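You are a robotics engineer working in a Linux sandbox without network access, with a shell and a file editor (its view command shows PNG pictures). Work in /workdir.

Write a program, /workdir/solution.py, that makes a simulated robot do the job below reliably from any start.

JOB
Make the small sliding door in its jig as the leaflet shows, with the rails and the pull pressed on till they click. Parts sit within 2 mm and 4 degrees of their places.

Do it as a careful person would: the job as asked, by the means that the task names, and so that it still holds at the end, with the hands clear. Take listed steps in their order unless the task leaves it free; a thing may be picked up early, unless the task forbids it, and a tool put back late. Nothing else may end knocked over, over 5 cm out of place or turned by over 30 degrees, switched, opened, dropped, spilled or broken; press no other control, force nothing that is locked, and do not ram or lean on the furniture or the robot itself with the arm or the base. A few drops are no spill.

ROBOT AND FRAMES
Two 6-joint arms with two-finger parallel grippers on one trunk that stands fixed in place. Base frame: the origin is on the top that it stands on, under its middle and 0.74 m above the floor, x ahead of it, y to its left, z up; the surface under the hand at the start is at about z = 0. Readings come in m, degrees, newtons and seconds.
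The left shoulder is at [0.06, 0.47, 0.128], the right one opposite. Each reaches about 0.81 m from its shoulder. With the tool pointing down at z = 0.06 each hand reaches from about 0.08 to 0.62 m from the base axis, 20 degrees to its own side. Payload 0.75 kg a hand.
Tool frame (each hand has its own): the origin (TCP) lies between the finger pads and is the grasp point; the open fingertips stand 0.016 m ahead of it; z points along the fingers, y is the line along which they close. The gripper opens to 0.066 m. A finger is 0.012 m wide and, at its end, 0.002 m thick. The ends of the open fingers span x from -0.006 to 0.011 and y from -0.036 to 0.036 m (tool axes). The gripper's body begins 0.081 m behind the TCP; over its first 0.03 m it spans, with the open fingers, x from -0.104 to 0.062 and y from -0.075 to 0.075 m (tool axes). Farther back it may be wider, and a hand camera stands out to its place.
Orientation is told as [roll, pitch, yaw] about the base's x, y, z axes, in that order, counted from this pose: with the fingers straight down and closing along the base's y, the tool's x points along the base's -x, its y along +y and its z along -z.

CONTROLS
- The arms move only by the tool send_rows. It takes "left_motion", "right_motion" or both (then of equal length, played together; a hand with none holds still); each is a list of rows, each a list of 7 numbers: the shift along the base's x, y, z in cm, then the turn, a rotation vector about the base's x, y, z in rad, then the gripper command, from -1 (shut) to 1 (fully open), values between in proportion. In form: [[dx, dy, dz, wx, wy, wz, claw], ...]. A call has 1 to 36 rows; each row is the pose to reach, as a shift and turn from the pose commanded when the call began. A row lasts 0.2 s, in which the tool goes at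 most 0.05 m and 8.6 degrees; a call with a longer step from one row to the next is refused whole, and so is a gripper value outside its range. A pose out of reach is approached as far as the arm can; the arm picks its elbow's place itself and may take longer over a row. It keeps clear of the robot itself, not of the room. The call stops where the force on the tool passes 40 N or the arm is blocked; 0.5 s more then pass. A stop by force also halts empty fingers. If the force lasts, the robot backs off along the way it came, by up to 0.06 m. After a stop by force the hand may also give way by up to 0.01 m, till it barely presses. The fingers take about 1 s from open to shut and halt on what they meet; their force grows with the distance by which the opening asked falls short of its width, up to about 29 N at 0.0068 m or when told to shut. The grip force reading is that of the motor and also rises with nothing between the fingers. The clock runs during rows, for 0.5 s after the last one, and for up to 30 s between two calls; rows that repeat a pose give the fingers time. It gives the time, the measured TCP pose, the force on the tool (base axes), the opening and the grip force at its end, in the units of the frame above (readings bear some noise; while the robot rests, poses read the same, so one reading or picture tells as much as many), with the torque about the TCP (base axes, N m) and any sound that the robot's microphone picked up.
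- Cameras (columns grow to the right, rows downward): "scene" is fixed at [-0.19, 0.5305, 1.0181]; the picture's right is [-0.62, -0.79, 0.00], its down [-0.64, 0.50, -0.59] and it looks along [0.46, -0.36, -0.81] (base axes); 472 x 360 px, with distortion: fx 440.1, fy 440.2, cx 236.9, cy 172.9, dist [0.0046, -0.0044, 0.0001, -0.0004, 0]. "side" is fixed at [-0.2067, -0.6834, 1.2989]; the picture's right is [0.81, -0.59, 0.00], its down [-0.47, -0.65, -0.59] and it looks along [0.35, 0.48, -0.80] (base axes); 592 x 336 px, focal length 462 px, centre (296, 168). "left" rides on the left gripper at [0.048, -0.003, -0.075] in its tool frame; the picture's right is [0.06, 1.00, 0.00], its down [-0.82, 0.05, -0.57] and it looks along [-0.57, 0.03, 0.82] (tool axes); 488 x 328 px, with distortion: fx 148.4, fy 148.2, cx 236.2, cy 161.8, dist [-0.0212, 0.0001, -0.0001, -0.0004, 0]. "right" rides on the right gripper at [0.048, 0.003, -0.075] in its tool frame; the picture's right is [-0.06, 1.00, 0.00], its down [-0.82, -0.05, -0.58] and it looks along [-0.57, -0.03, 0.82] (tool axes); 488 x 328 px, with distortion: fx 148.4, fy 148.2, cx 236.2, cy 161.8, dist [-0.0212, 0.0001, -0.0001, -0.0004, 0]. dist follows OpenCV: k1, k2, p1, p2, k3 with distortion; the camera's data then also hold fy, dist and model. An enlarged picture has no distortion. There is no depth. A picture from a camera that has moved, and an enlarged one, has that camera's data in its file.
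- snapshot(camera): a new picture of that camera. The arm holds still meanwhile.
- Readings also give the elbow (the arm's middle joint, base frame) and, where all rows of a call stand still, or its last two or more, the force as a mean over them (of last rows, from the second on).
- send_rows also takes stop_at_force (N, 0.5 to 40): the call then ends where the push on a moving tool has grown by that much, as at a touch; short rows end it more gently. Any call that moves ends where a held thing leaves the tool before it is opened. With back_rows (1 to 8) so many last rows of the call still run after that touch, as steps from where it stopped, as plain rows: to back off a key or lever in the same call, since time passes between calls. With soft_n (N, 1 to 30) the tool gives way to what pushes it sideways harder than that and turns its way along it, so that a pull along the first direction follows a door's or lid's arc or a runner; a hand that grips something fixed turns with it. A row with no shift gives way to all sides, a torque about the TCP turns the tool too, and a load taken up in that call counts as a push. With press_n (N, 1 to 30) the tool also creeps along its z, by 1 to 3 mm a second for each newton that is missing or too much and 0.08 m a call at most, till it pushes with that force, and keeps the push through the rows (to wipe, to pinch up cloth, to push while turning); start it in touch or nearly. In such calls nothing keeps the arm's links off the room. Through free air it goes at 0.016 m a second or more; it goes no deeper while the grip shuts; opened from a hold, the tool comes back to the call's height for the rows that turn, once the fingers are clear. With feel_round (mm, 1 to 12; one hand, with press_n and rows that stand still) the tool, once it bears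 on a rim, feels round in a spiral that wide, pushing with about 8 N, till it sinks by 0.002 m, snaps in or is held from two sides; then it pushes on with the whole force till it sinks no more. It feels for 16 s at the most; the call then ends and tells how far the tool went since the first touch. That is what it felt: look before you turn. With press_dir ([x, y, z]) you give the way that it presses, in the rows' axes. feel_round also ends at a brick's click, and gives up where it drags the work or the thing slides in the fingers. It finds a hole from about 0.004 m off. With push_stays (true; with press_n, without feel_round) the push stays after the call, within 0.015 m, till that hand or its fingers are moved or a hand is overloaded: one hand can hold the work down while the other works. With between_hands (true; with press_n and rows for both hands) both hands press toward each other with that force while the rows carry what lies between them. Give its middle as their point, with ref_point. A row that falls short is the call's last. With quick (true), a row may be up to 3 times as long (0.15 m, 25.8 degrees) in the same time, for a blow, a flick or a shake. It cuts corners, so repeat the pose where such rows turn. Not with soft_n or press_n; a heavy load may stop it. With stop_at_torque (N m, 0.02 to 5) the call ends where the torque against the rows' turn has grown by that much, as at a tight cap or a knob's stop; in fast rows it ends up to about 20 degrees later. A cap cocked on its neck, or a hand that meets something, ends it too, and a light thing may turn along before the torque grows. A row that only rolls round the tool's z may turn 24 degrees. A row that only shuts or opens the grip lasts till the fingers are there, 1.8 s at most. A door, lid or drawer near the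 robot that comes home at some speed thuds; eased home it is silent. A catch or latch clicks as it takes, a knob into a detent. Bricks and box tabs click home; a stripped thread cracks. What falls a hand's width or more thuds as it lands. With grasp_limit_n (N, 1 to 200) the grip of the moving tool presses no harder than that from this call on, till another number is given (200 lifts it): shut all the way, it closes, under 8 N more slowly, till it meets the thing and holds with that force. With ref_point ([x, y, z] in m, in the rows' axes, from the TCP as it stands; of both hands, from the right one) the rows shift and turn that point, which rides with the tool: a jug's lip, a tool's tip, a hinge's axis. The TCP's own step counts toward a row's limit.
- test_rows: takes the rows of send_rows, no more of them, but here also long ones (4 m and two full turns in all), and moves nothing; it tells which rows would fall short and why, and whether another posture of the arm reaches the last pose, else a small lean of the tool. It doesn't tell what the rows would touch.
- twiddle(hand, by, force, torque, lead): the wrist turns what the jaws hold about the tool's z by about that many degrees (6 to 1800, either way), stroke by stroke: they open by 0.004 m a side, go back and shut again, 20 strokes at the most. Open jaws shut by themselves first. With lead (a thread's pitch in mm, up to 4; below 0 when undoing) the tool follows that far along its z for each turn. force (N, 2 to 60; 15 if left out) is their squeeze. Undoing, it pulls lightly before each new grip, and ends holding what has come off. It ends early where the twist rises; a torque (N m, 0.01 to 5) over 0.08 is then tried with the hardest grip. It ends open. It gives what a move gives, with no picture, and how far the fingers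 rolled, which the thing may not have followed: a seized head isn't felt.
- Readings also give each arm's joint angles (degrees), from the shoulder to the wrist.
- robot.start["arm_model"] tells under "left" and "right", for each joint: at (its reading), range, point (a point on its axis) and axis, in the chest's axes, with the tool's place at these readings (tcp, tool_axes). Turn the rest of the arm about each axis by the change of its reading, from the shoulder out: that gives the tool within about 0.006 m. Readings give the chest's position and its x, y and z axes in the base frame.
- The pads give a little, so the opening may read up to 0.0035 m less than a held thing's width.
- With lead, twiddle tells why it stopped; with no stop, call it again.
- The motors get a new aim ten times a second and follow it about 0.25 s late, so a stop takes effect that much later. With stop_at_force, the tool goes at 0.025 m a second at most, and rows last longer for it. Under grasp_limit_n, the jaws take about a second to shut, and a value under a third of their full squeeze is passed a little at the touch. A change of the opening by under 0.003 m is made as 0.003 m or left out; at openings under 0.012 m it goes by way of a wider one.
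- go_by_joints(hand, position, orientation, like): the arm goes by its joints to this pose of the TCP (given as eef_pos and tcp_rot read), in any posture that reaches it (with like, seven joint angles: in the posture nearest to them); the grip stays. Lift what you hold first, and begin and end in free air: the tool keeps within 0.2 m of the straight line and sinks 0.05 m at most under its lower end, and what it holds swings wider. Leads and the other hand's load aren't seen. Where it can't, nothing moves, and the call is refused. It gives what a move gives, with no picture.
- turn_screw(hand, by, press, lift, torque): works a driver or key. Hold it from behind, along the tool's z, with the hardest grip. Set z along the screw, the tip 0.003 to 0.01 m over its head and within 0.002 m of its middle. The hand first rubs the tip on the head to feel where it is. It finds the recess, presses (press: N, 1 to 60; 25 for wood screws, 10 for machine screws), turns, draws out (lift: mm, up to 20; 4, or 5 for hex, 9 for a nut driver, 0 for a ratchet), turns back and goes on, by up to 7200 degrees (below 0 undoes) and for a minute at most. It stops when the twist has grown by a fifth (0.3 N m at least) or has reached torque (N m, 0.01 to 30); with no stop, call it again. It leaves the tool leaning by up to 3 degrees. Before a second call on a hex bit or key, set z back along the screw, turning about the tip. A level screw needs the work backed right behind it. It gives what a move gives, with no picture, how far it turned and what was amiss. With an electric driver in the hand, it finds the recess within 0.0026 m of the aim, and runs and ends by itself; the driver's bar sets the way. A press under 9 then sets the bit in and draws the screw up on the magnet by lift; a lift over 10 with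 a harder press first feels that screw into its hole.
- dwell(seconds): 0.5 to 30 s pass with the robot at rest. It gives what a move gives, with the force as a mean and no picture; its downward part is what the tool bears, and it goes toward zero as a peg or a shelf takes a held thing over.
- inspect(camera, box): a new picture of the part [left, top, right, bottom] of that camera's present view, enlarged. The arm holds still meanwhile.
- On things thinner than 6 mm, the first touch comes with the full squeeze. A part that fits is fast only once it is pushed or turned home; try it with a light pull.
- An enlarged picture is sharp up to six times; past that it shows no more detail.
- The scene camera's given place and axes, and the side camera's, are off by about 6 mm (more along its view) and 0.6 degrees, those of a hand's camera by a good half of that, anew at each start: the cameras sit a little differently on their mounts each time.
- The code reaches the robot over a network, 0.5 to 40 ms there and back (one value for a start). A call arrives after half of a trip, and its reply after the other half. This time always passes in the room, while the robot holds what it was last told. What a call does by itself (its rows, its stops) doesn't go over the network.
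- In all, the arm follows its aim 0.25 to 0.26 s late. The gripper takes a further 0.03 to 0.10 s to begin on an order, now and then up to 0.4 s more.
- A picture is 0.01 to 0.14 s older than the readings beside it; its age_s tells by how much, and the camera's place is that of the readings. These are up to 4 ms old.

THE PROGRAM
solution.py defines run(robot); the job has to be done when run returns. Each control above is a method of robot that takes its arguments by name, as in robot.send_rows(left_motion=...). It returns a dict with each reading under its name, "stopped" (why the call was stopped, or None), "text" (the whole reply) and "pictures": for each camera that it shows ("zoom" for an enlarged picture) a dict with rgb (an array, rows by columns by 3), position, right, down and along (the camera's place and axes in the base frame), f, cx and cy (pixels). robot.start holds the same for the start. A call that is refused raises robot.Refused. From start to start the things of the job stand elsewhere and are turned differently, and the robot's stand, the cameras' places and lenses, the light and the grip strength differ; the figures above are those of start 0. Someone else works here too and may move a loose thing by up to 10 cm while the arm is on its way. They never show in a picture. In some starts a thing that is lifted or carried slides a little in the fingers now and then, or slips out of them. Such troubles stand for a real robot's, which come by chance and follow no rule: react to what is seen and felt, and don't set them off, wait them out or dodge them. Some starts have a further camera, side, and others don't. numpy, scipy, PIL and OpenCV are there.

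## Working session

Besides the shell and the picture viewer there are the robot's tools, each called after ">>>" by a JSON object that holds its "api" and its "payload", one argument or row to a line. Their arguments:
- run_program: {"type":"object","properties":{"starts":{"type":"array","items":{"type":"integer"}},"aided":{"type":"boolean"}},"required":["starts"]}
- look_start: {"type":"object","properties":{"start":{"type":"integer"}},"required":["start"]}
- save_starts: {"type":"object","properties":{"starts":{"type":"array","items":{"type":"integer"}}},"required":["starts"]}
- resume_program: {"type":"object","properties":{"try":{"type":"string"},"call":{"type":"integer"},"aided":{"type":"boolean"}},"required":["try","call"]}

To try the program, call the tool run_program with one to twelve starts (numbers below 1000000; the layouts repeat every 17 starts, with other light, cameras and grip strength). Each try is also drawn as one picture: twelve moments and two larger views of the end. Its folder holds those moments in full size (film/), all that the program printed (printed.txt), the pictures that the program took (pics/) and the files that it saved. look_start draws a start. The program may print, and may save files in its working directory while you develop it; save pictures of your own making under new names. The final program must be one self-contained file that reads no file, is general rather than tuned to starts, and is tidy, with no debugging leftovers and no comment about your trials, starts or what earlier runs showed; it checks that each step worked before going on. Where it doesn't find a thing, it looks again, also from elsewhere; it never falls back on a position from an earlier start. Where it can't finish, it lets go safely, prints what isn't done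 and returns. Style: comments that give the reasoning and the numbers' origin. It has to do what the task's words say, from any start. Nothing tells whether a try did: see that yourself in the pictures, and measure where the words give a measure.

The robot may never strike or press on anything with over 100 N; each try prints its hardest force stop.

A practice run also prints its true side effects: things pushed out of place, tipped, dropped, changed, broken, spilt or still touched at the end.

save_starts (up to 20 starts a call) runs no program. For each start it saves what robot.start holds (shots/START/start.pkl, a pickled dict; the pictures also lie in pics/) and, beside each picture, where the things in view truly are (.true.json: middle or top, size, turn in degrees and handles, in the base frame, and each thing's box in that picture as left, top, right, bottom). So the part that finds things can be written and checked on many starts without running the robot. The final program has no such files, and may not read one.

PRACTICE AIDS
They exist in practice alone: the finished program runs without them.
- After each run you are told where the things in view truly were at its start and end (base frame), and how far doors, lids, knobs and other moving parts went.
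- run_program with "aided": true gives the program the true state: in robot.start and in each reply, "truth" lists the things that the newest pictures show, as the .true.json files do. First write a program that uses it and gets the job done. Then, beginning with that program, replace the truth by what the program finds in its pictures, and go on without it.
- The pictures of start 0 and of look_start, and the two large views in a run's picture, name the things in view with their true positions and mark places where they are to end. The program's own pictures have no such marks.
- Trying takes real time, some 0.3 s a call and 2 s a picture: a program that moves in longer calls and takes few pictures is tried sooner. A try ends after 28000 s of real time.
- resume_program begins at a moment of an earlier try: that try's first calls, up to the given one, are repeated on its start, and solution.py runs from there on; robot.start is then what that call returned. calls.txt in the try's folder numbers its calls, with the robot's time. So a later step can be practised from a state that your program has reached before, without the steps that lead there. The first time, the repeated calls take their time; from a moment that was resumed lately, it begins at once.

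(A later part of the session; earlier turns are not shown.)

```bash
cd /workdir/dev && cat p1_vision.py p2_shapes.py
```

```text
import itertools
from collections import namedtuple
from contextlib import suppress

import cv2
import numpy as np
from scipy.spatial.transform import Rotation

MM = 1e-3
DEG = np.pi / 180
GAMMA = 2.2


# ---------------------------------------------------------------- poses (4 x 4 matrices)

def pose(place=(0, 0, 0), turn=(0, 0, 0)):
    """The pose with this place and this rotation vector."""
    T = np.eye(4)
    T[:3, :3] = cv2.Rodrigues(np.array(turn, float))[0]
    T[:3, 3] = place
    return T


def flat(x, y, z=0.0, yaw=0.0):
    return pose((x, y, z), (0, 0, yaw))


def inv(T):
    out = np.eye(4)
    out[:3, :3] = T[:3, :3].T
    out[:3, 3] = -out[:3, :3] @ T[:3, 3]
    return out


def from_vec(d):
    return pose(d[:3], d[3:])


def to_vec(T):
    return np.r_[T[:3, 3], Rotation.from_matrix(T[:3, :3]).as_rotvec()]


def carry(T, points):
    return np.asarray(points, float) @ T[:3, :3].T + T[:3, 3]


def gap(goal, T):
    """The shift and the turn, along the outer frame's axes, that take T to the goal."""
    return np.r_[goal[:3, 3] - T[:3, 3], to_vec(goal @ inv(T))[3:]]


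def shifted(T, shift, turn=(0, 0, 0)):
    """T shifted, and turned about its own origin, along the outer frame's axes."""
    out = pose(turn=turn) @ T
    out[:3, 3] = T[:3, 3] + shift
    return out


def raised(T, height):
    return shifted(T, (0, 0, height))


def yaw_of(T):
    return np.arctan2(T[1, 0], T[0, 0])


def wrap(angle, period=2 * np.pi):
    return (angle + period / 2) % period - period / 2


def adjoint(T):
    """Re-expresses a small motion given in frame T in the frame that T is given in."""
    R, (x, y, z) = T[:3, :3], T[:3, 3]
    out = np.kron(np.eye(2), R)
    out[:3, 3:] = np.array([[0, -z, y], [z, 0, -x], [-y, x, 0]]) @ R
    return out


def spread(mm, degrees):
    """Covariance of a pose; each argument is one deviation or three."""
    return np.diag(np.r_[np.ones(3) * mm * MM, np.ones(3) * degrees * DEG] ** 2)


# ---------------------------------------------------------------- pictures and edges

class Picture:
    def __init__(self, data):
        self.rgb = np.asarray(data["rgb"], np.float32)
        self.size = np.array(self.rgb.shape[1::-1])
        self.f = np.array([data["f"], data.get("fy", data["f"])])
        self.centre = np.array([data["cx"], data["cy"]]) - 0.5  # counted from the first pixel's middle
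        self.dist = np.array(data.get("dist", np.zeros(5)), float)
        self.given = np.eye(4)
        self.given[:3, :3] = Rotation.from_matrix(np.c_[data["right"], data["down"], data["along"]]).as_matrix()
        self.given[:3, 3] = data["position"]
        self.blind = np.zeros(self.rgb.shape[:2], np.uint8)

    def project(self, points):
        """Pixels of points given in the camera's frame."""
        xy = points[..., :2] / np.maximum(points[..., 2:], 1e-3)
        k1, k2, p1, p2, _ = self.dist
        x, y = np.clip(xy[..., 0], -3, 3), np.clip(xy[..., 1], -3, 3)
        r2 = np.minimum(x * x + y * y, 9.0)  # the lens formula folds back far outside the picture
        skew = np.stack([2 * p1 * x * y + p2 * (r2 + 2 * x * x), p1 * (r2 + 2 * y * y) + 2 * p2 * x * y], -1)
        return (xy * (1 + k1 * r2 + k2 * r2 * r2)[..., None] + skew) * self.f + self.centre

    def open_at(self, uv):
        col, row = np.moveaxis(np.clip(np.rint(uv), 0, self.size - 1).astype(int), -1, 0)
        return self.blind[row, col] == 0

    def shows(self, points):
        uv = self.project(points)
        return (points[..., 2] > 0.01) & np.all((uv >= 3) & (uv <= self.size - 4), -1) & self.open_at(uv)

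    def colours(self, uv):
        uv = np.asarray(uv, np.float32)
        rows = uv.reshape(len(uv), -1, 2)
        got = cv2.remap(self.rgb, rows, None, cv2.INTER_CUBIC, borderMode=cv2.BORDER_REPLICATE)
        return got.reshape(*uv.shape[:-1], 3)


class Edge:
    """A line on a body across which a mix of (red, green, blue, greatest, least) rises toward `side`.

    Of two mixes either may show it. `slack` is how far the real line may lie from this one.
    """

    def __init__(self, name, points, side, mix, contrast, slack=0.1 * MM):
        self.name, self.points, self.contrast, self.slack = name, np.asarray(points, float), contrast, slack
        self.side = np.broadcast_to(np.asarray(side, float), self.points.shape)
        self.mix = np.broadcast_to(mix, (2, 5))

    def moved(self, T, name, slack):
        return Edge(name, carry(T, self.points), self.side @ T[:3, :3].T, self.mix, self.contrast, slack)


def line(a, b):
    return np.linspace(a, b, max(8, int(np.linalg.norm(np.subtract(b, a)) / (0.5 * MM))))


def hidden(points, eye, boxes):
    """Which points one of the boxes (pose, half sizes, as backdrop too) hides from the eye."""
    out = np.zeros(len(points), bool)
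    for T, half, as_backdrop in boxes:
        start = carry(inv(T), points)
        way = carry(inv(T), eye) - start + 1e-12
        a, b = (-half - start) / way, (half - start) / way
        enter, leave = np.minimum(a, b).max(1), np.maximum(a, b).min(1)
        out |= (enter < leave) & (enter < 1) & ((leave > 0) | as_backdrop)
    return out


class Probes:
    """Short search lines across a body's edges, about every 7 pixels, for the body at pose T in the camera.

    The pictures share one viewpoint; each stretch of an edge is probed in the first one that shows it.
    """

    def __init__(self, pictures, T, edges, boxes):
        self.pictures, rows = pictures, []
        for number, edge in enumerate(edges):
            seen = carry(T, edge.points)
            left = ~hidden(edge.points, inv(T)[:3, 3], [box for name, box in boxes.items() if name != edge.name])
            for source, picture in enumerate(pictures):
                uv, shown = picture.project(seen), left & picture.shows(seen)
                run = np.r_[0, np.cumsum(np.linalg.norm(np.diff(uv, axis=0), axis=1))]
                index = np.flatnonzero(shown & (run > 3) & (run < run[-1] - 3))  # corners are blurred
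                index = index[np.unique(run[index] // 7, return_index=True)[1]]
                rows += [(source, number, edge.points[i], edge.side[i], uv[i + 1] - uv[i - 1]) for i in index]
                left &= ~shown
        self.count = len(rows)
        if not rows:
            return
        rows.sort(key=lambda row: row[0])
        self.source, number, self.points, side, along = (np.array(column) for column in zip(*rows))
        self.stretch = number * len(pictures) + self.source
        self.names, self.mix, self.contrast, slack = (np.array([getattr(edges[i], key) for i in number])
                                                      for key in ("name", "mix", "contrast", "slack"))
        self.slack = slack * np.array([p.f[0] for p in pictures])[self.source] / carry(T, self.points)[:, 2]
        self.uv = self.each(Picture.project, carry(T, self.points))
        self.along = along / np.linalg.norm(along, axis=1, keepdims=True)
        self.normal = self.along @ np.array([[0.0, 1], [-1, 0]])
        self.normal *= np.where(self.offsets(T, 1e-4 * side) < 0, -1, 1)[:, None]
        self.slope = np.stack([self.offsets(T @ from_vec(1e-5 * d)) * 1e5 for d in np.eye(6)], 1)

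    def each(self, method, values):
        return np.concatenate([method(self.pictures[n], values[self.source == n]) for n in np.unique(self.source)])

    def offsets(self, T, shift=0.0):
        return np.sum((self.each(Picture.project, carry(T, self.points + shift)) - self.uv) * self.normal, 1)

    def steps(self, reach, most):
        """Offsets (pixels; nan for none) of the strongest fitting colour steps within reach of each probe."""
        across = np.arange(-np.ceil(reach.max()) - 2, np.ceil(reach.max()) + 2.1, 0.5)
        uv = self.uv[:, None] + across[:, None] * self.normal[:, None]
        rgb = np.mean([self.each(Picture.colours, uv + s * self.along[:, None]) for s in (-2, -1, 0, 1, 2)], 0)
        light = rgb.max(2, keepdims=True)
        rgb = np.dstack([rgb, light, rgb.min(2)])
        value = np.einsum("pak,pmk->pam", rgb, self.mix)
        strength = ((value[:, 4:] - value[:, :-4]) / (np.maximum(light[:, 4:], light[:, :-4]) + 25))[:, 1:-1]
        # The lens blurs light, not pixel values, so a step is placed on the values with the gamma taken out.
        linear = np.einsum("pak,pmk->pam", np.maximum(rgb, 0) ** GAMMA, self.mix * np.abs(self.mix) ** (GAMMA - 1))
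        rise = linear[:, 4:] - linear[:, :-4]
        left, mid, right = rise[:, :-2], rise[:, 1:-1], rise[:, 2:]
        place = across[3:-3, None] + 0.25 * (right - left) / np.maximum(2 * mid - left - right, 1e-6)
        fits = (mid >= left) & (mid > right) & (strength > self.contrast[:, None, None])
        fits &= (np.abs(place) <= reach[:, None, None]) & self.each(Picture.open_at, uv[:, 3:-3])[..., None]
        strength, place = (strength * fits).reshape(self.count, -1), place.reshape(self.count, -1)
        best = np.argsort(-strength, 1)[:, :most]
        strength, place = np.take_along_axis(strength, best, 1), np.take_along_axis(place, best, 1)
        return np.where(strength > 0, place, np.nan), strength


def consensus(probes, mean, cov, noise):
    """The small motion that lays most probes on colour steps: a beam search, one Kalman update per probe."""
    deviation = np.sqrt(np.einsum("pi,ij,pj->p", probes.slope, cov, probes.slope))
    places, strengths = probes.steps(np.clip(3 * deviation + np.abs(probes.slope @ mean) + 2, 3, 60), 6)
    order = np.random.default_rng(0).permutation(probes.count)
    rank = np.array([np.sum(probes.stretch[order[:k]] == probes.stretch[i]) for k, i in enumerate(order)])
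    means, covs, scores = mean[None], cov[None], np.zeros(1)
    for i in order[np.argsort(rank, kind="stable")][:70]:  # the edges take turns, so short ones count too
        found = ~np.isnan(places[i])
        if not found.any():
            continue
        gain = covs @ probes.slope[i]
        variance = gain @ probes.slope[i] + noise ** 2 + probes.slack[i] ** 2
        miss = places[i, found] - (means @ probes.slope[i])[:, None]
        odds = 3.5 + 0.7 * np.log(strengths[i, found] / probes.contrast[i]).clip(0, 1.5)
        odds = odds - 0.5 * (miss ** 2 / variance[:, None] + np.log(variance)[:, None])
        table = scores[:, None] + np.c_[np.zeros(len(scores)), odds]
        parent, choice = np.unravel_index(np.argsort(-table, axis=None)[:150], table.shape)
        share = ((choice > 0) / variance[parent])[:, None] * gain[parent]
        means = means[parent] + share * miss[parent, choice - 1][:, None]
        covs = covs[parent] - share[:, :, None] * gain[parent][:, None]
        scores = table[parent, choice]
    return means[0]


class Fit:
    """A body's pose T in the camera's frame, from its edges and an expected pose with covariance cov.

    model(eye) gives the edges and the hiding boxes for an eye point, all in the body's frame. The pictures' own
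    evidence is kept as weighted equations `slope @ motion = miss` about T.
    """

    def __init__(self, pictures, model, expected, cov):
        self.T, self.hit, self.names = expected, np.zeros(1, bool), np.array([""])
        for noise in (1.5, 1.0, 0.7, None, None):
            probes = Probes(pictures, self.T, *model(inv(self.T)[:3, 3]))
            if probes.count < 8:
                return
            mean = to_vec(inv(self.T) @ expected)
            motion = consensus(probes, mean, cov, noise) if noise else self.polish(probes, mean, cov)
            self.T = self.T @ from_vec(motion)
        stray = to_vec(inv(expected) @ self.T)
        self.hit &= stray @ np.linalg.solve(cov, stray) < 25  # five deviations away lie the edges of something else

    def share(self, name=None):
        """The share of the probes, or of those on the edges of that name, that found their edge."""
        hit = self.hit if name is None else self.hit[self.names == name]
        return hit.sum() / max(len(hit), 1)

    def polish(self, probes, mean, cov):
        near = np.hypot(1, 2 * probes.slack)  # pixels within which a step counts as the edge
        places = probes.steps(1 + near, 1)[0][:, 0]
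        seen, places = ~np.isnan(places), np.nan_to_num(places)
        # Blur and shade shift a whole edge at once, so an edge counts as 4 readings at most,
        # each good to 0.25 pixel and the edge's slack.
        trust = np.minimum(1, 4 / np.maximum(np.bincount(probes.stretch, seen), 1))[probes.stretch]
        trust = trust / (0.25 ** 2 + probes.slack ** 2)
        prior, motion = np.linalg.inv(cov), np.zeros(6)
        for width in (1.0, 0.8, 0.6, 0.6):
            weight = seen * trust / (1 + ((places - probes.slope @ motion) / (width * near)) ** 4)
            motion = np.linalg.solve(prior + (probes.slope.T * weight) @ probes.slope,
                                     prior @ mean + probes.slope.T @ (weight * places))
        miss = places - probes.slope @ motion
        self.slope, self.miss = probes.slope * np.sqrt(weight)[:, None], miss * np.sqrt(weight)
        self.hit, self.names = seen & (np.abs(miss) < near), probes.names
        self.probes = probes  #DEV
        return motion


# ---------------------------------------------------------------- the things of the job
# All sizes are in metres, measured on the parts. The door's frame lies on the table under the core's middle,
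# x along the door toward the pull's hole. A part's frame lies in the middle of its underside, x along it.

JIG = np.array([0.166, 0.0878, 0.013])  # half length, half width, top
CORE = np.array([0.150, 0.0718, 0.018])
POCKET_GAP = 2 * MM  # the dark joint between the jig's top and the core, which can shift by this much
LOOSE = 0.4 * MM  # the play of a strip in the recess
SHADE = 0.8 * MM  # a hard shadow can be as black as a rail, and then moves its outline by about twice this
RECESS_Z = 0.014
HOLE_X, HOLE_R = 0.0951, 0.0124
PEG_HEIGHT = 7 * MM
LEAFLET = np.array([0.195, 0.42, 0.265])  # depth, width and height of its easel, which tips over at a touch

# Colour mixes for Edge. Gloss turns black lacquer grey or even white, so "not black" is lighter or more colourful.
RED, GREEN = (1, 0, 0, 0, 0), (0, 1, 0, 0, 0)
NOT_BLACK = ((0, 0, 0, 1, -0.5), (0, 0, 0, 0.9, -1))
NOT_BRASS = ((1, -1.3, 0.9, 0, 0), (-0.25, 0, 1, 0, 0))
WOOD, NOT_WOOD = (1, 0, -1, 0, 0), (-0.3, 0, 1, 0, 0)


def circle():
    angle = np.linspace(0, 2 * np.pi, 200)
    return np.c_[np.cos(angle), np.sin(angle), 0 * angle]


def sides(size):
    """Name, outward normal and points of the four upper edges of a block (half length, half width, top)."""
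    for axis, name in enumerate(("end", "side")):
        for sign in (-1, 1):
            out, along = sign * np.eye(3)[axis], np.eye(3)[1 - axis] * size
            middle = (out + (0, 0, 1)) * size
            yield name, out, line(middle - along, middle + along)


class Rail:
    period = np.pi  # it fits either way round
    opening = 0.042
    tip_z = 2.5 * MM  # height of the fingertips over the underside in the grip
    rest_z = 0.0
    entry = PEG_HEIGHT / 2
    nearly = 3 * MM

    def __init__(self, name, length, travel, grips):
        self.name, self.size, self.travel, self.grips = name, np.array([length / 2, 0.010, 0.012]), travel, grips

    def edges(self, eye):
        """The outline only: black faces can't be told from each other."""
        return [Edge(name, points - (0, 0, self.size[2] * ((eye - points[0]) @ out > 0)), out, NOT_BLACK, 0.1)
                for name, out, points in sides(self.size)]

    @staticmethod
    def likeness(r, g, b):
        return np.minimum((0.8 - np.maximum(r, g)) / 0.3, (0.7 - np.abs(b - r)) / 0.3)


class Strip:
    period = 2 * np.pi
    opening = 0.066
    tip_z = -3 * MM
    rest_z = 0.016  # it waits on a block
    size = np.array([0.1345, 0.028, 0.004])
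    travel = 0.004
    grips = (0, -0.015, 0.015, -0.03, 0.03)
    nearly = 8 * MM

    def __init__(self, name, hue, mix, notch_side):
        self.name, self.hue, self.mix, self.notch_side = name, hue, mix, notch_side

    def edges(self, eye):
        found = []
        for name, out, points in sides(self.size):
            pieces = [points]
            if out[1] == self.notch_side:
                pieces = [points[points[:, 0] < HOLE_X - 0.016], points[points[:, 0] > HOLE_X + 0.016]]
                arc = circle()[:100] * -self.notch_side
                found.append(Edge("notch", arc * HOLE_R + (HOLE_X, *points[0, 1:]), arc, self.mix, 0.1))
            found += [Edge(name, piece, -out, self.mix, 0.1) for piece in pieces]
        return found

    def lies_reversed(self, pictures, T):
        """Whether the strip, seen at T, has more of its colour at the notch than at the spot opposite."""
        notch = circle() * 0.005 * (1.4, 0.8, 0) + (HOLE_X, self.notch_side * 0.0225, self.size[2])
        hues = []
        for spot in carry(T, notch), carry(T, notch * (-1, -1, 1)):
            picture = max(pictures, key=lambda picture: picture.shows(spot).sum())
            colours = picture.colours(picture.project(spot))
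            hues.append(np.percentile(colours @ self.hue / (colours.max(1) + 25), 75))
        note('notch', hues=hues)  #DEV
        return hues[0] > hues[1]

    def likeness(self, r, g, b):
        return (self.hue[0] * r + self.hue[1] * g + self.hue[2] * b - 0.15) / 0.3


class Pull:
    name = "pull"
    period = 0  # round
    opening = 0.060
    tip_z = 7 * MM
    rest_z = 0.0
    size = np.array([0.020, 0.020, 0.0145])
    travel = boss = 0.011  # the length of the plug under the flange
    grips = (0,)
    entry = 8 * MM
    nearly = 4 * MM

    def edges(self, eye):
        out = circle()
        rim = out * self.size + (0, 0, self.boss)
        rim[np.sum((eye - rim) * out, 1) < 0, 2] += 1.8 * MM  # the far outline is where the flange's bevel begins
        return [Edge("side", rim[i:i + 50], out[i:i + 50], NOT_BRASS, 0.08) for i in range(0, 200, 50)]

    @staticmethod
    def likeness(r, g, b):
        return np.minimum((g - b) / (g + 0.15) / 0.35, (g / (r + 0.02) - 0.55) / 0.15)


BLUE_STRIP = Strip("blue strip", (-1, 0, 1), (-0.75, 0, 1, 0, 0), -1)
RED_STRIP = Strip("red strip", (1, -1, 0), (1, -1.25, 0, 0, 0), 1)
LONG_RAIL = Rail("long rail", 0.300, PEG_HEIGHT, (0.095, 0.107, 0.06, 0.02))
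SHORT_RAIL = Rail("short rail", 0.103, 0.012, (0, -0.015, 0.015, -0.03, 0.03))
PULL = Pull()
KINDS = (BLUE_STRIP, RED_STRIP, LONG_RAIL, SHORT_RAIL, PULL)


def bulk(size, T, margin, as_backdrop=False):
    """The box round a block at pose T."""
    return T @ flat(0, 0, size[2] / 2), size * (1, 1, 0.5) + margin, as_backdrop


def corners(kind):
    return kind.size * [(-1, -1, 0), (-1, 1, 0), (1, -1, 0), (1, 1, 0)]


def jig_edges(eye):
    """A flank that faces the eye is shaded wood, between the light top and the table."""
    found = []
    for _, out, top in sides(JIG):
        if (eye - top[0]) @ out > 0:
            found += [Edge("jig", top, -out, RED, 0.08, LOOSE), Edge("jig", top * (1, 1, 0), out, NOT_WOOD, 0.1, SHADE)]
        else:
            found.append(Edge("jig", top, -out, WOOD, 0.08, LOOSE))
    pocket = sides(np.r_[CORE[:2] + POCKET_GAP, JIG[2]])
    return found + [Edge("jig", top, out, RED, 0.15, LOOSE) for _, out, top in pocket if (eye - top[0]) @ out > 0]


def core_edges():
    """The core is paler than the jig and than its own flanks and hole."""
    hole = Edge("hole", circle() * HOLE_R + (HOLE_X, 0, RECESS_Z), circle(), GREEN, 0.06)
    return [hole] + [Edge("core", top, -out, GREEN, 0.06) for _, out, top in sides(CORE)]


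# ---------------------------------------------------------------- finding things on the table

class TableMap:
    """The table from above, pieced together from pictures; colours are relative to the table's own."""

    CELL = 3 * MM
    LOW, HIGH = np.array([-0.06, -0.63]), np.array([0.66, 0.63])  # the table top

    def __init__(self, views):
        x, y = (np.arange(low, high, self.CELL) for low, high in zip(self.LOW, self.HIGH))
        self.points = np.stack(np.meshgrid(x, y, [RECESS_Z]), -1)[:, :, 0].astype(np.float32)
        self.taken, total, weights = [], 0.0, 1e-9
        for picture, camera in views:
            seen = carry(inv(camera), self.points)
            shown, colours = picture.shows(seen), picture.colours(picture.project(seen))
            weight = shown / np.sum(seen ** 2, -1) ** 2  # near views are sharper and less slanted
            colours = np.log(np.maximum(colours, 10))  # so that gloss in one view doesn't outweigh the others
            total, weights = total + weight[..., None] * (colours - np.median(colours[shown], 0)), weights + weight
        self.colours = np.exp(np.moveaxis(total, -1, 0) / weights)

    def parts(self, kind, fitted):
        """Poses, best first, of rectangles that look like this kind of part all along and unlike it all round."""
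        def score(bands, a, b):
            around = 1.5 * np.maximum(*bands(3, 2 * b + 6, a + 4, 1)) + np.maximum(*bands(1.6 * a, 3, b + 3.5, 0))
            return np.minimum(*bands(0.9 * a, 1.6 * b, a / 2, 1)) - 0.7 * around

        image = np.clip(kind.likeness(*self.colours), 0, 1)
        for other, T in fitted:
            if type(other) is type(kind):
                image[np.all(np.abs(carry(inv(T), self.points)) < other.size + 0.008, -1)] = 0
        return self.search(image, kind.size, score, 0.25)

    def jigs(self):
        """Glare can make the core as light as the table, but the jig's frame stays more orange than either."""
        def score(bands, a, b):
            frame = [*bands(5, 2 * b, a - 2, 1), *bands(2 * a, 5, b - 2, 0)]
            return np.mean(frame, 0) + np.min(frame, 0)

        red, _, blue = self.colours
        orange = np.clip(1 - blue / (red + 0.01), -0.2, 0.3) * (red > 0.7)
        return self.search(np.clip((orange - cv2.blur(orange, (21, 21))) / 0.06, -0.3, 1), JIG, score, 0.2)

    def leaflet(self):
        """The pose of the leaflet's lower edge, x pointing behind it: there the table gives way to colder paper."""
        def score(bands, a, b):
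            return np.abs(np.subtract(*bands(2 * a, 7, 4, 0)))

        red, _, blue = self.colours
        paper = np.clip((blue / (red + 0.01) - 1.08) / 0.12, 0, 1)
        paper *= np.clip((self.HIGH[0] - self.points[..., 0]) / 0.1, 0, 1)  # the map's border is no such edge
        self.paper = paper  #DEV
        found = self.search(paper, np.array([LEAFLET[1] / 2, 0.02]), score, 0.25)[:1]
        return [flat(*T[:3, 3], wrap(yaw_of(T) + np.pi / 2, np.pi)) for _, T in found]

    def search(self, image, size, score, least):
        """The peaks of a score over place and yaw; bands() gives it the means of a pair of opposite patches."""
        def bands(length, width, offset, axis):
            mean = cv2.blur(turned, (int(length) | 1, int(width) | 1))
            return np.roll(mean, round(offset), axis), np.roll(mean, -round(offset), axis)

        a, b = size[:2] / self.CELL
        shape, span = image.shape[::-1], int(np.hypot(*image.shape))
        best, best_yaw = np.zeros(image.shape), np.zeros(image.shape)
        for yaw in np.linspace(0, np.pi, int(min(60, 2 * a)), endpoint=False):
            turn = cv2.getRotationMatrix2D((shape[0] / 2, shape[1] / 2), yaw / DEG, 1)
            turn[:, 2] += (span - np.array(shape)) / 2
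            turned = cv2.warpAffine(image.astype(np.float32), turn, (span, span))
            scores = cv2.warpAffine(score(bands, a, b), turn, shape, flags=cv2.WARP_INVERSE_MAP)
            best_yaw[scores > best] = yaw
            best = np.maximum(best, scores)
        found = []
        while best.max() > least and len(found) < 5:
            row, col = np.unravel_index(best.argmax(), best.shape)
            yaw = best_yaw[row, col]
            found.append((best[row, col], flat(*(self.LOW + self.CELL * np.array([col, row])), 0, yaw)))
            covered = cv2.boxPoints(((float(col), float(row)), (3 * a, 3 * b), float(yaw / DEG)))
            cv2.fillPoly(best, [covered.astype(np.int32)], 0)
        return found
```

```bash
cd /workdir/dev && cat p3_belief.py p4_arm.py
```

```text
# ---------------------------------------------------------------- what is believed about the arms and the things

class Belief:
    """A Kalman filter over named blocks of six numbers."""

    def __init__(self):
        self.mean, self.cov = {}, np.zeros((0, 0))

    def span(self, name):
        first = 6 * list(self.mean).index(name)
        return slice(first, first + 6)

    def renew(self, name, cov, keep=0.0):
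        """Forgets a block, all but the share `keep`, and gives it the spread cov instead."""
        if name not in self.mean:
            self.mean[name], self.cov = np.zeros(6), np.pad(self.cov, (0, 6))
        span = self.span(name)
        self.mean[name] = self.mean[name] * keep
        self.cov[span] *= keep
        self.cov[:, span] *= keep
        self.loosen(name, (1 - keep ** 2) * cov)

    def loosen(self, name, cov):
        self.cov[self.span(name), self.span(name)] += cov

    def slopes(self, function, names):
        """How the pose function(mean) moves, in its own frame, with each number."""
        back, out = inv(function(self.mean)), np.zeros((6, len(self.cov)))
        for name in names:
            moved = np.array([back @ function({**self.mean, name: self.mean[name] + 1e-6 * d}) for d in np.eye(6)])
            out[:, self.span(name)] = moved[:, (0, 1, 2, 2, 0, 1), (3, 3, 3, 1, 2, 0)].T * 1e6
        return out

    def predict(self, function, names):
        slopes = self.slopes(function, names)
        return function(self.mean), slopes @ self.cov @ slopes.T + spread(0.01, 0.01)

    def update(self, function, names, fit):
        """Takes in a fit of the pose function(mean); repeated, because the first corrections are degrees large."""
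        before = now = np.concatenate(list(self.mean.values()))
        basis, slope = np.linalg.qr(fit.slope)
        for _ in range(3):
            rows = slope @ self.slopes(function, names)
            miss = basis.T @ fit.miss - slope @ to_vec(inv(fit.T) @ function(self.mean)) + rows @ (now - before)
            gain = self.cov @ rows.T @ np.linalg.inv(rows @ self.cov @ rows.T + np.eye(6))
            now = before + gain @ miss
            self.mean = dict(zip(self.mean, now.reshape(-1, 6)))
        rest = np.eye(len(now)) - gain @ rows
        self.cov = rest @ self.cov @ rest.T + gain @ gain.T


class Chain:
    """One arm's kinematics from robot.start["arm_model"]; its third entry is no joint."""

    JOINTS = [0, 1, 3, 4, 5, 6]

    def __init__(self, model, chest):
        self.axes, self.points, at = (np.array(model[key])[self.JOINTS] for key in ("axis", "point", "at"))
        self.at, self.chest = at * DEG, pose(chest)
        self.tool = pose(model["tcp"], Rotation.from_matrix(np.transpose(model["tool_axes"])).as_rotvec())
        self.shoulder = self.points[1] + chest
        self.sign = np.sign(self.shoulder[1])  # the right arm is the left one's mirror image

    def links(self, angles):
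        links = [self.chest]
        for axis, point, angle in zip(self.axes, self.points, angles - self.at):
            turn = pose(turn=axis * angle)
            turn[:3, 3] = point - turn[:3, :3] @ point
            links.append(links[-1] @ turn)
        return np.array(links[1:])

    def forward(self, angles):
        return self.links(angles)[-1] @ self.tool

    def swing(self, angles, turns):
        """The motion, in the base frame, that these turns of the joints give the hand."""
        return self.forward(angles + turns) @ inv(self.forward(angles))

    def jacobian(self, angles):
        links = self.links(angles)
        axes = np.einsum("jab,jb->ja", links[:, :3, :3], self.axes)
        points = np.einsum("jab,jb->ja", links[:, :3, :3], self.points) + links[:, :3, 3]
        return np.c_[np.cross(axes, (links[-1] @ self.tool)[:3, 3] - points), axes].T

    def bearing(self, T):
        return np.arctan2(*(carry(T, WRIST) - self.shoulder)[1::-1])

    def roll(self, T):
        """About the last joint's angle for a tool that points down."""
        return wrap(heading_of(T) - self.bearing(T))

    def stretch(self, T):
        return np.linalg.norm(carry(T, WRIST) - self.shoulder)

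    def inverse(self, goal):
        angles = np.array([-self.sign * self.bearing(goal), 0, 90 * DEG, 0, 90 * DEG, self.sign * self.roll(goal)])
        for _ in range(12):
            J = self.jacobian(angles)
            step = np.linalg.solve(J.T @ J + 1e-4 * np.eye(6), J.T @ gap(goal, self.forward(angles)))
            angles = angles + step / max(1, 2 * np.abs(step).max())
        return angles


# The hand in its tool frame. A hand's heading is the way that its camera looks, the tool's -x.
DOWN = np.diag([-1.0, 1, -1, 1])  # the tool pointing down with heading 0
WRIST = np.array([0, 0, -0.2])
TIP = np.array([2.7, 0, 16]) * MM  # between the fingertips
# Corners of a finger, y counted from its pad: tip front, tip back, tip outside, up the outside, up the back.
FINGER = np.array([[7.67, 0, 16.2], [-2.17, -0.1, 16], [7.68, 1.93, 16.18], [17.03, 22.03, -30.23],
                   [-26.73, 6.76, -51.71]]) * MM
FULL_OPENING = 0.066
# Balls (x, y, z, radius) that cover the fingers, the gripper's body and the camera.
HAND_BALLS = np.array([[0, -30, -40, 30], [0, 30, -40, 30], [0, -55, -95, 30], [0, 55, -95, 30], [-80, 0, -100, 30],
                       [35, 0, -90, 30]]) * MM


def heading_of(T):
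    return np.arctan2(-T[0, 1], T[1, 1])


def hand_pose(tip, heading, lean=0.0):
    """The tool with its fingertips at a point; a lean above 0 swings the hand over toward its heading."""
    return flat(*tip, heading) @ pose(turn=(0, lean, 0)) @ DOWN @ pose(-TIP)


def finger_edges(opening):
    front, back, outside, up_outside, up_back = FINGER
    lines = [(front, back, (0, -1, 0)), (outside, 0.2 * outside + 0.8 * up_outside, (0, 1, 1)),
             (back, 0.2 * back + 0.8 * up_back, (0, -1, 0))]
    return [Edge("finger", (line(a, b) + (0, opening / 2, 0)) * mirror, np.multiply(side, mirror), NOT_BLACK[0], 0.2)
            for mirror in ((1, 1, 1), (1, -1, 1)) for a, b, side in lines]


def blank_fingers(picture, mount, opening):
    outline = np.r_[FINGER[[3, 2, 0, 1, 4]], [[-0.03, 0.007, -0.085], [0.02, 0.06, -0.075], [0.017, 0.15, -0.03]]]
    for mirror in ((1, 1, 1), (1, -1, 1)):
        uv = picture.project(carry(inv(mount), (outline + (0, opening / 2, 0)) * mirror)).round().astype(np.int32)
        cv2.fillPoly(picture.blind, [uv], 1)
        cv2.polylines(picture.blind, [uv], True, 1, int(3 + 0.025 * picture.f[0]))


class Posture:
    """An arm's readings at one moment, and where its tool and camera then truly were."""

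    def __init__(self, side, chain, reply):
        self.side, self.chain = side, chain
        turn = Rotation.from_euler("xyz", reply[side + "_tcp_rot"], degrees=True).as_rotvec()
        self.read = pose(reply[side + "_eef_pos"], turn) @ DOWN
        self.angles = np.array(reply[side + "_joint angles"])[Chain.JOINTS] * DEG
        self.opening, self.force = reply[side + "_width"], np.array(reply[side + "_wrist_force"])
        self.rounding = inv(chain.forward(self.angles)) @ self.read
        jacobian = chain.jacobian(self.angles)
        self.levers = jacobian[2]  # a joint sags in proportion to the weight's lever on it
        self.push = np.r_[self.force, reply[side + "_moment"]] @ jacobian[:, 1] / self.levers[1]

    def tool(self, mean):
        angles = self.angles + mean[self.side, "joints"] + mean[self.side, "sag"] * self.levers
        true = self.chain.forward(angles) @ self.rounding
        return from_vec(mean[self.side, "stand"]) @ true @ from_vec(mean[self.side, "play"])

    def camera(self, mean):
        return self.tool(mean) @ self.chain.mount @ from_vec(mean[self.side, "mount"])


# ---------------------------------------------------------------- moving an arm

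FULL_STRETCH = 0.597  # from shoulder to wrist; the straight arm gives 0.606
TRAVEL_Z = 0.06  # for the lowest point: 3 cm over the finished door, less the centimetre that the arm hangs low
TOUCH = 8  # N of downward push; the joints' friction alone reads as up to 5
PLAY = spread(0.7, 0.2)  # the part of the tool's error that changes from posture to posture


class Trouble(Exception):
    """A step didn't go as planned."""


class Obstacles:
    """What stands taller than the parts: the robot's mast and bases, the leaflet, and the walls round the table."""

    def __init__(self):
        self.bases, self.leaflets = [], []

    def room(self, tools, balls):
        """For each tool pose, the least gap to the balls (x, y, z, radius) that ride with the tool."""
        points = np.array([carry(T, balls[:, :3]) for T in tools])
        x, y, z = np.moveaxis(points, -1, 0)
        gaps = [np.hypot(x, y) - np.where(z < 0.08, 0.05, 0.03), 0.73 - x, 0.73 - np.abs(y)]
        gaps += [np.hypot(x - base[0], y - base[1]) - 0.085 for base in self.bases]
        for T in self.leaflets:
            x, y, z = np.moveaxis(carry(inv(T), points), -1, 0)
            before_face = z * np.sin(25 * DEG) - x * np.cos(25 * DEG)  # it leans back by more than that
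            gaps.append(np.max([before_face, np.abs(y) - LEAFLET[1] / 2, z - LEAFLET[2]], 0))
        return np.min(np.min(gaps, 0) - balls[:, 3], -1)


class Arm:
    """One arm. Goals are true poses; `aim` is the commanded pose, in the terms of the readings."""

    def __init__(self, robot, side, belief, obstacles):
        self.robot, self.side, self.belief, self.obstacles = robot, side, belief, obstacles
        self.chain = Chain(robot.start["arm_model"][side], robot.start["chest position"])
        obstacles.bases.append(self.chain.shoulder)
        self.load = None
        self.now = Posture(side, self.chain, robot.start)
        self.chain.mount = inv(self.now.read) @ Picture(robot.start["pictures"][side]).given
        self.aim, self.claw, self.clicked, self.parked = self.now.read, 1.0, False, False
        # The readings are some degrees off. Constant offsets of the joints, most at the wrist, explain nearly all.
        about_shoulder = adjoint(pose(self.chain.shoulder))
        doubts = {"joints": np.diag((np.array([0.8, 1, 1, 2.5, 2, 3]) * DEG) ** 2), "sag": np.eye(6) * (1.5 * DEG) ** 2,
                  "stand": about_shoulder @ spread(2.5, 0.3) @ about_shoulder.T, "play": PLAY,
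                  "mount": spread([2.5, 2.5, 5], 0.35)}
        self.names = [(side, name) for name in doubts]
        for name, cov in zip(self.names, doubts.values()):
            belief.renew(name, cov)

    @property
    def tool(self):
        return self.now.tool(self.belief.mean)

    @property
    def camera(self):
        return self.now.camera(self.belief.mean)

    def rows(self, path):
        return {self.side + "_motion": [[*map(float, gap(T, self.aim) * (100, 100, 100, 1, 1, 1)), self.claw] for T in path]}

    def call(self, control, **arguments):
        try:
            reply = getattr(self.robot, control)(**arguments)
        except self.robot.Refused as refusal:
            raise Trouble(f"the robot refused {control}: {refusal}")
        if any(sound in str(reply.get("heard")) for sound in ("snap", "click")):
            self.clicked, self.load = True, None  # the part now belongs to the door and mustn't be carried off
        return reply

    def send(self, path, **options):
        """Plays a list of aims; tells whether the call ran to its end."""
        reply = self.call("send_rows", **self.rows(path), **options)
        before, self.now = self.now, Posture(self.side, self.chain, reply)
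        # After a stop, a row out of reach or a search by feel, the robot counts on from where the tool is.
        self.aim = self.now.read if reply["stopped"] or options or "out of reach" in reply["text"] else path[-1]
        self.parked = False
        travel = np.linalg.norm(self.now.angles - before.angles)
        self.belief.renew((self.side, "play"), PLAY, keep=np.exp(-travel / (60 * DEG)))
        if self.load and self.now.opening < self.load.kind.size[1]:
            name, self.load = self.load.kind.name, None
            raise Trouble(f"the {name} slipped out of the fingers")
        return not reply["stopped"]

    def grip(self, opening):
        self.claw = float(2 * opening / FULL_OPENING - 1)
        self.send([self.aim] * 3)

    def reachable(self, goal):
        """The goal, drawn in toward the shoulder as far as need be."""
        arm = carry(goal, WRIST) - self.chain.shoulder
        share = np.sqrt(FULL_STRETCH ** 2 - arm[2] ** 2) / np.linalg.norm(arm[:2])
        return shifted(goal, arm * (1, 1, 0) * min(0, share - 1))

    def aim_for(self, goal):
        """The reading at which the tool would truly be at the goal."""
        mean = self.belief.mean
        goal = inv(from_vec(mean[self.side, "stand"])) @ self.reachable(goal)
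        angles = self.chain.inverse(goal)
        errors = mean[self.side, "joints"] + mean[self.side, "sag"] * self.chain.jacobian(angles)[2]
        return self.chain.swing(angles, -errors) @ goal

    def way(self, start, end, step, turn_step):
        """Aims along a straight line, turning the way round that the last joint allows."""
        turn = sum(sign * (self.chain.bearing(T) + self.chain.roll(T)) for sign, T in ((1, end), (-1, start)))
        shift, tilt = np.split(gap(shifted(end, 0, (0, 0, -turn)), start), 2)
        count = int(max(np.linalg.norm(shift) / step, (abs(turn) + np.linalg.norm(tilt)) / turn_step)) + 1
        shares = np.r_[np.arange(0.5, count) / count, 1]
        return [shifted(shifted(start, s * shift, s * tilt), 0, (0, 0, s * turn)) for s in shares]

    def allows(self, goal):
        """Whether the robot would let the tool come down to this goal."""
        end = self.aim_for(goal)
        path = self.way(self.aim, self.aim_for(raised(goal, 0.06)), 1.0, 60 * DEG) + [end]
        reply = self.call("test_rows", **self.rows(path))
        note('test', n=len(path), reply=str(reply)[:400])  #DEV
        return f"row {len(path)}:" not in reply["text"]

    def move(self, goal, step=0.03):
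        """Goes straight to a goal in free air and comes to rest."""
        path = self.way(self.aim, self.aim_for(goal), step, 7 * DEG)
        for first in range(0, len(path), 24):
            piece = path[first:first + 24]
            if not self.send(piece + piece[-1:]):
                raise Trouble(f"the {self.side} arm was stopped on its way")
        # The aim is only reckoned, so it is drawn toward the reading; that keeps errors from adding up.
        self.aim = shifted(self.aim, *np.split(0.25 * gap(self.now.read, self.aim), 2))

    def aloft(self, tool):
        """The pose, raised till the fingertips and the load are at travelling height even if they droop by 2 degrees."""
        points = np.r_[[TIP], carry(self.load.held, corners(self.load.kind))] if self.load else TIP[None]
        lowest = np.min(carry(tool, points)[:, 2] - 2 * DEG * np.linalg.norm(points, axis=1))
        return raised(tool, max(0, TRAVEL_Z - lowest))

    def rise(self):
        if self.aloft(self.tool)[2, 3] > self.tool[2, 3] + 0.02:
            self.move(self.aloft(self.tool), step=0.015)

    def risk(self, route):
        """Grows steeply as the hand or its load comes within 5 cm of something along a route, a little with length."""
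        balls = HAND_BALLS
        if self.load:
            outline = np.concatenate([corners(self.load.kind) * (share, 1, 1) for share in (1 / 3, 1)])
            balls = np.r_[balls, np.c_[carry(self.load.held, outline), np.zeros(8)]]
        tools = [T for start, end in zip(route, route[1:]) for T in self.way(start, end, 0.03, 10 * DEG)]
        return np.sum((np.maximum(0.05 - self.obstacles.room(tools, balls), 0) / 0.02) ** 4) + 0.03 * len(tools)

    def travel(self, goal):
        """Up, across and down to the goal; across by way of the free middle of the table if that is safer."""
        self.rise()
        start, end = self.tool, self.reachable(self.aloft(goal))
        routes = [[start, end]]
        if self.risk(routes[0]) > 1:
            for x, y in itertools.product((0.22, 0.29, 0.36), (0.05, 0.15, 0.25, 0.35, 0.45)):
                via = np.array([x, y * self.chain.sign, max(start[2, 3], end[2, 3])])
                unturned, turned = (shifted(T, via - T[:3, 3]) for T in (start, end))
                routes += [[start, *middle, end] for middle in ([unturned], [turned], [unturned, turned])]
        route = min(routes, key=self.risk)
        if len(routes) > 1: note('route', straight=self.risk(routes[0]), best=self.risk(route), via=[T[:3, 3] * 1000 for T in route])  #DEV
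        for T in route[1:]:
            self.move(T)
        if goal[2, 3] < end[2, 3]:
            self.move(goal, step=0.01)

    def park(self):
        if not self.parked:
            self.travel(hand_pose((0.30, self.chain.shoulder[1], 0.25), 0))
            self.parked = True

    def nudge(self, step, point=np.eye(4), rows=1):
        """Shifts and turns the aim about a frame that rides with the tool."""
        step = np.asarray(step, float)
        return self.send([shifted(self.aim @ point, *np.split(step * (i + 1) / rows, 2)) @ inv(point)
                          for i in range(rows)])

    def steer(self, goal, point=np.eye(4), within=2 * MM):
        """Eases a frame that rides with the tool down to its goal; tells whether it got there without a touch.

        The joints stick until the aim is some millimetres ahead, so each step adds a share of what is missing.
        """
        limit = np.repeat([3 * MM, DEG], 3)
        for steps in range(50):
            miss = gap(goal, self.tool @ point)
            aside = np.linalg.norm(miss * (1, 1, 0, 0.1, 0.1, 0.1))
            note('steer', miss=miss * U, push=self.now.push, lag=gap(self.now.read, self.aim) * U)  #DEV
            if aside < within * max(1, steps / 15) and miss[2] > -0.6 * MM:
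                return True
            step = np.clip(miss * (0.7, 0.7, 0.5, 0.4, 0.4, 0.6), -limit, limit)
            if self.now.push > TOUCH or not self.nudge(step, point):
                break
        return False

    def over(self, goal, height):
        """The pose from which the shoulder alone swings a frame down by this height to its goal."""
        arm = goal[:3, 3] - self.chain.shoulder
        turn = np.cross(arm, (0, 0, height)) / np.sum(arm[:2] ** 2)
        return shifted(goal, np.cross(turn, arm), turn)

    def bend(self, turns):
        return self.send([self.chain.swing(self.now.angles, turns) @ self.aim])

    def align(self, goal, point, lever, within):
        """Turns the wrist's joints till the shoulder alone would land the frame on its goal."""
        lag = gap(self.now.read, self.aim)[:2]
        for steps in range(30):
            J = self.chain.jacobian(self.now.angles + self.belief.mean[self.side, "joints"])[:, [1, 3, 4, 5]]
            J[:3] += np.cross(J[3:].T, self.tool[:3, :3] @ point[:3, 3]).T
            turns = np.linalg.solve(J[[0, 1, 2, 5]], gap(goal, self.tool @ point)[[0, 1, 2, 5]])[1:]
            moves = J[:, 1:].T * turns[:, None] * (1, 1, 0, 0, 0, lever)
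            note('align', aside=moves.sum(0)[[0, 1, 5]] * 1000, turns=turns / DEG * 10, miss=gap(goal, self.tool @ point) * U)  #DEV
            if np.linalg.norm(moves.sum(0)) < within * (1 + steps / 15):
                break
            if np.linalg.norm(gap(self.now.read, self.aim)[:2] - lag) > 0.01:
                raise Trouble(f"the {self.side} hand is caught on something")
            turns *= np.linalg.norm(moves, axis=1) > within / 2
            self.bend(np.r_[0, 0, 0, np.clip(0.7 * turns, -0.5 * DEG, 0.5 * DEG)])

    def sink(self, height, point, force=TOUCH):
        """Lowers a frame by the shoulder alone to a height, or till it pushes with that force or something clicks."""
        for _ in range(60):
            left = (self.tool @ point)[2, 3] - height
            note('sink', left=left * 1000, at=to_vec(self.tool @ point) * U, F=self.now.force, push=self.now.push, k=self.clicked)  #DEV
            if left < 0.5 * MM or self.clicked or self.now.push > force:
                return
            if not self.dip(np.clip(left, MM, 2 * MM)):
                return

    def ease(self):
        """Takes the push off, so that the hand doesn't jump when it lets go."""
        for _ in range(20):
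            if self.now.push > 4:
                self.dip(-2 * MM)

    def back_off(self):
        """Leaves the work the way the hand came down on it."""
        self.ease()
        self.dip(-0.015)
        self.rise()

    def drag(self, shift):
        """Draws the tool along what it touches, pushing with 5 to 10 N."""
        start, length = self.tool[:3, 3], np.linalg.norm(shift)
        for _ in range(5 + int(length / (1.5 * MM))):
            note('drag', went=(self.tool[:3, 3] - start) * 1000, want=shift * 1000, push=self.now.push)  #DEV
            if (self.tool[:3, 3] - start) @ shift > length ** 2:
                return
            lift = np.clip(self.now.push - 7.5, -3, 3) * 0.5 * MM
            self.nudge([*shift[:2] / length * 1.5 * MM, lift, 0, 0, 0])

    def dip(self, depth):
        return self.bend(np.eye(6)[1] * depth / -self.now.levers[1])

    def picture(self, box=None):
        if box is None:
            picture = Picture(self.call("snapshot", camera=self.side)["pictures"][self.side])
        else:
            picture = Picture(self.call("inspect", camera=self.side, box=box)["pictures"]["zoom"])
        blank_fingers(picture, inv(self.tool) @ self.camera, self.now.opening)
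        return picture

    def pictures(self):
        """The band behind and before the fingers at twice the size, and the whole view."""
        return [self.picture(box) for box in ([114, 0, 358, 164], [114, 150, 358, 314], None)]

    def find_fingers(self):
        """Learns how the camera sits on the hand."""
        def seen(mean):
            return inv(self.now.camera(mean)) @ self.now.tool(mean)

        picture = self.picture([110, 100, 370, 275])
        picture.blind[:] = 0
        fit = Fit([picture], lambda eye: (finger_edges(self.now.opening), {}), *self.belief.predict(seen, self.names))
        if fit.share() > 0.6:
            self.belief.update(seen, self.names, fit)
```

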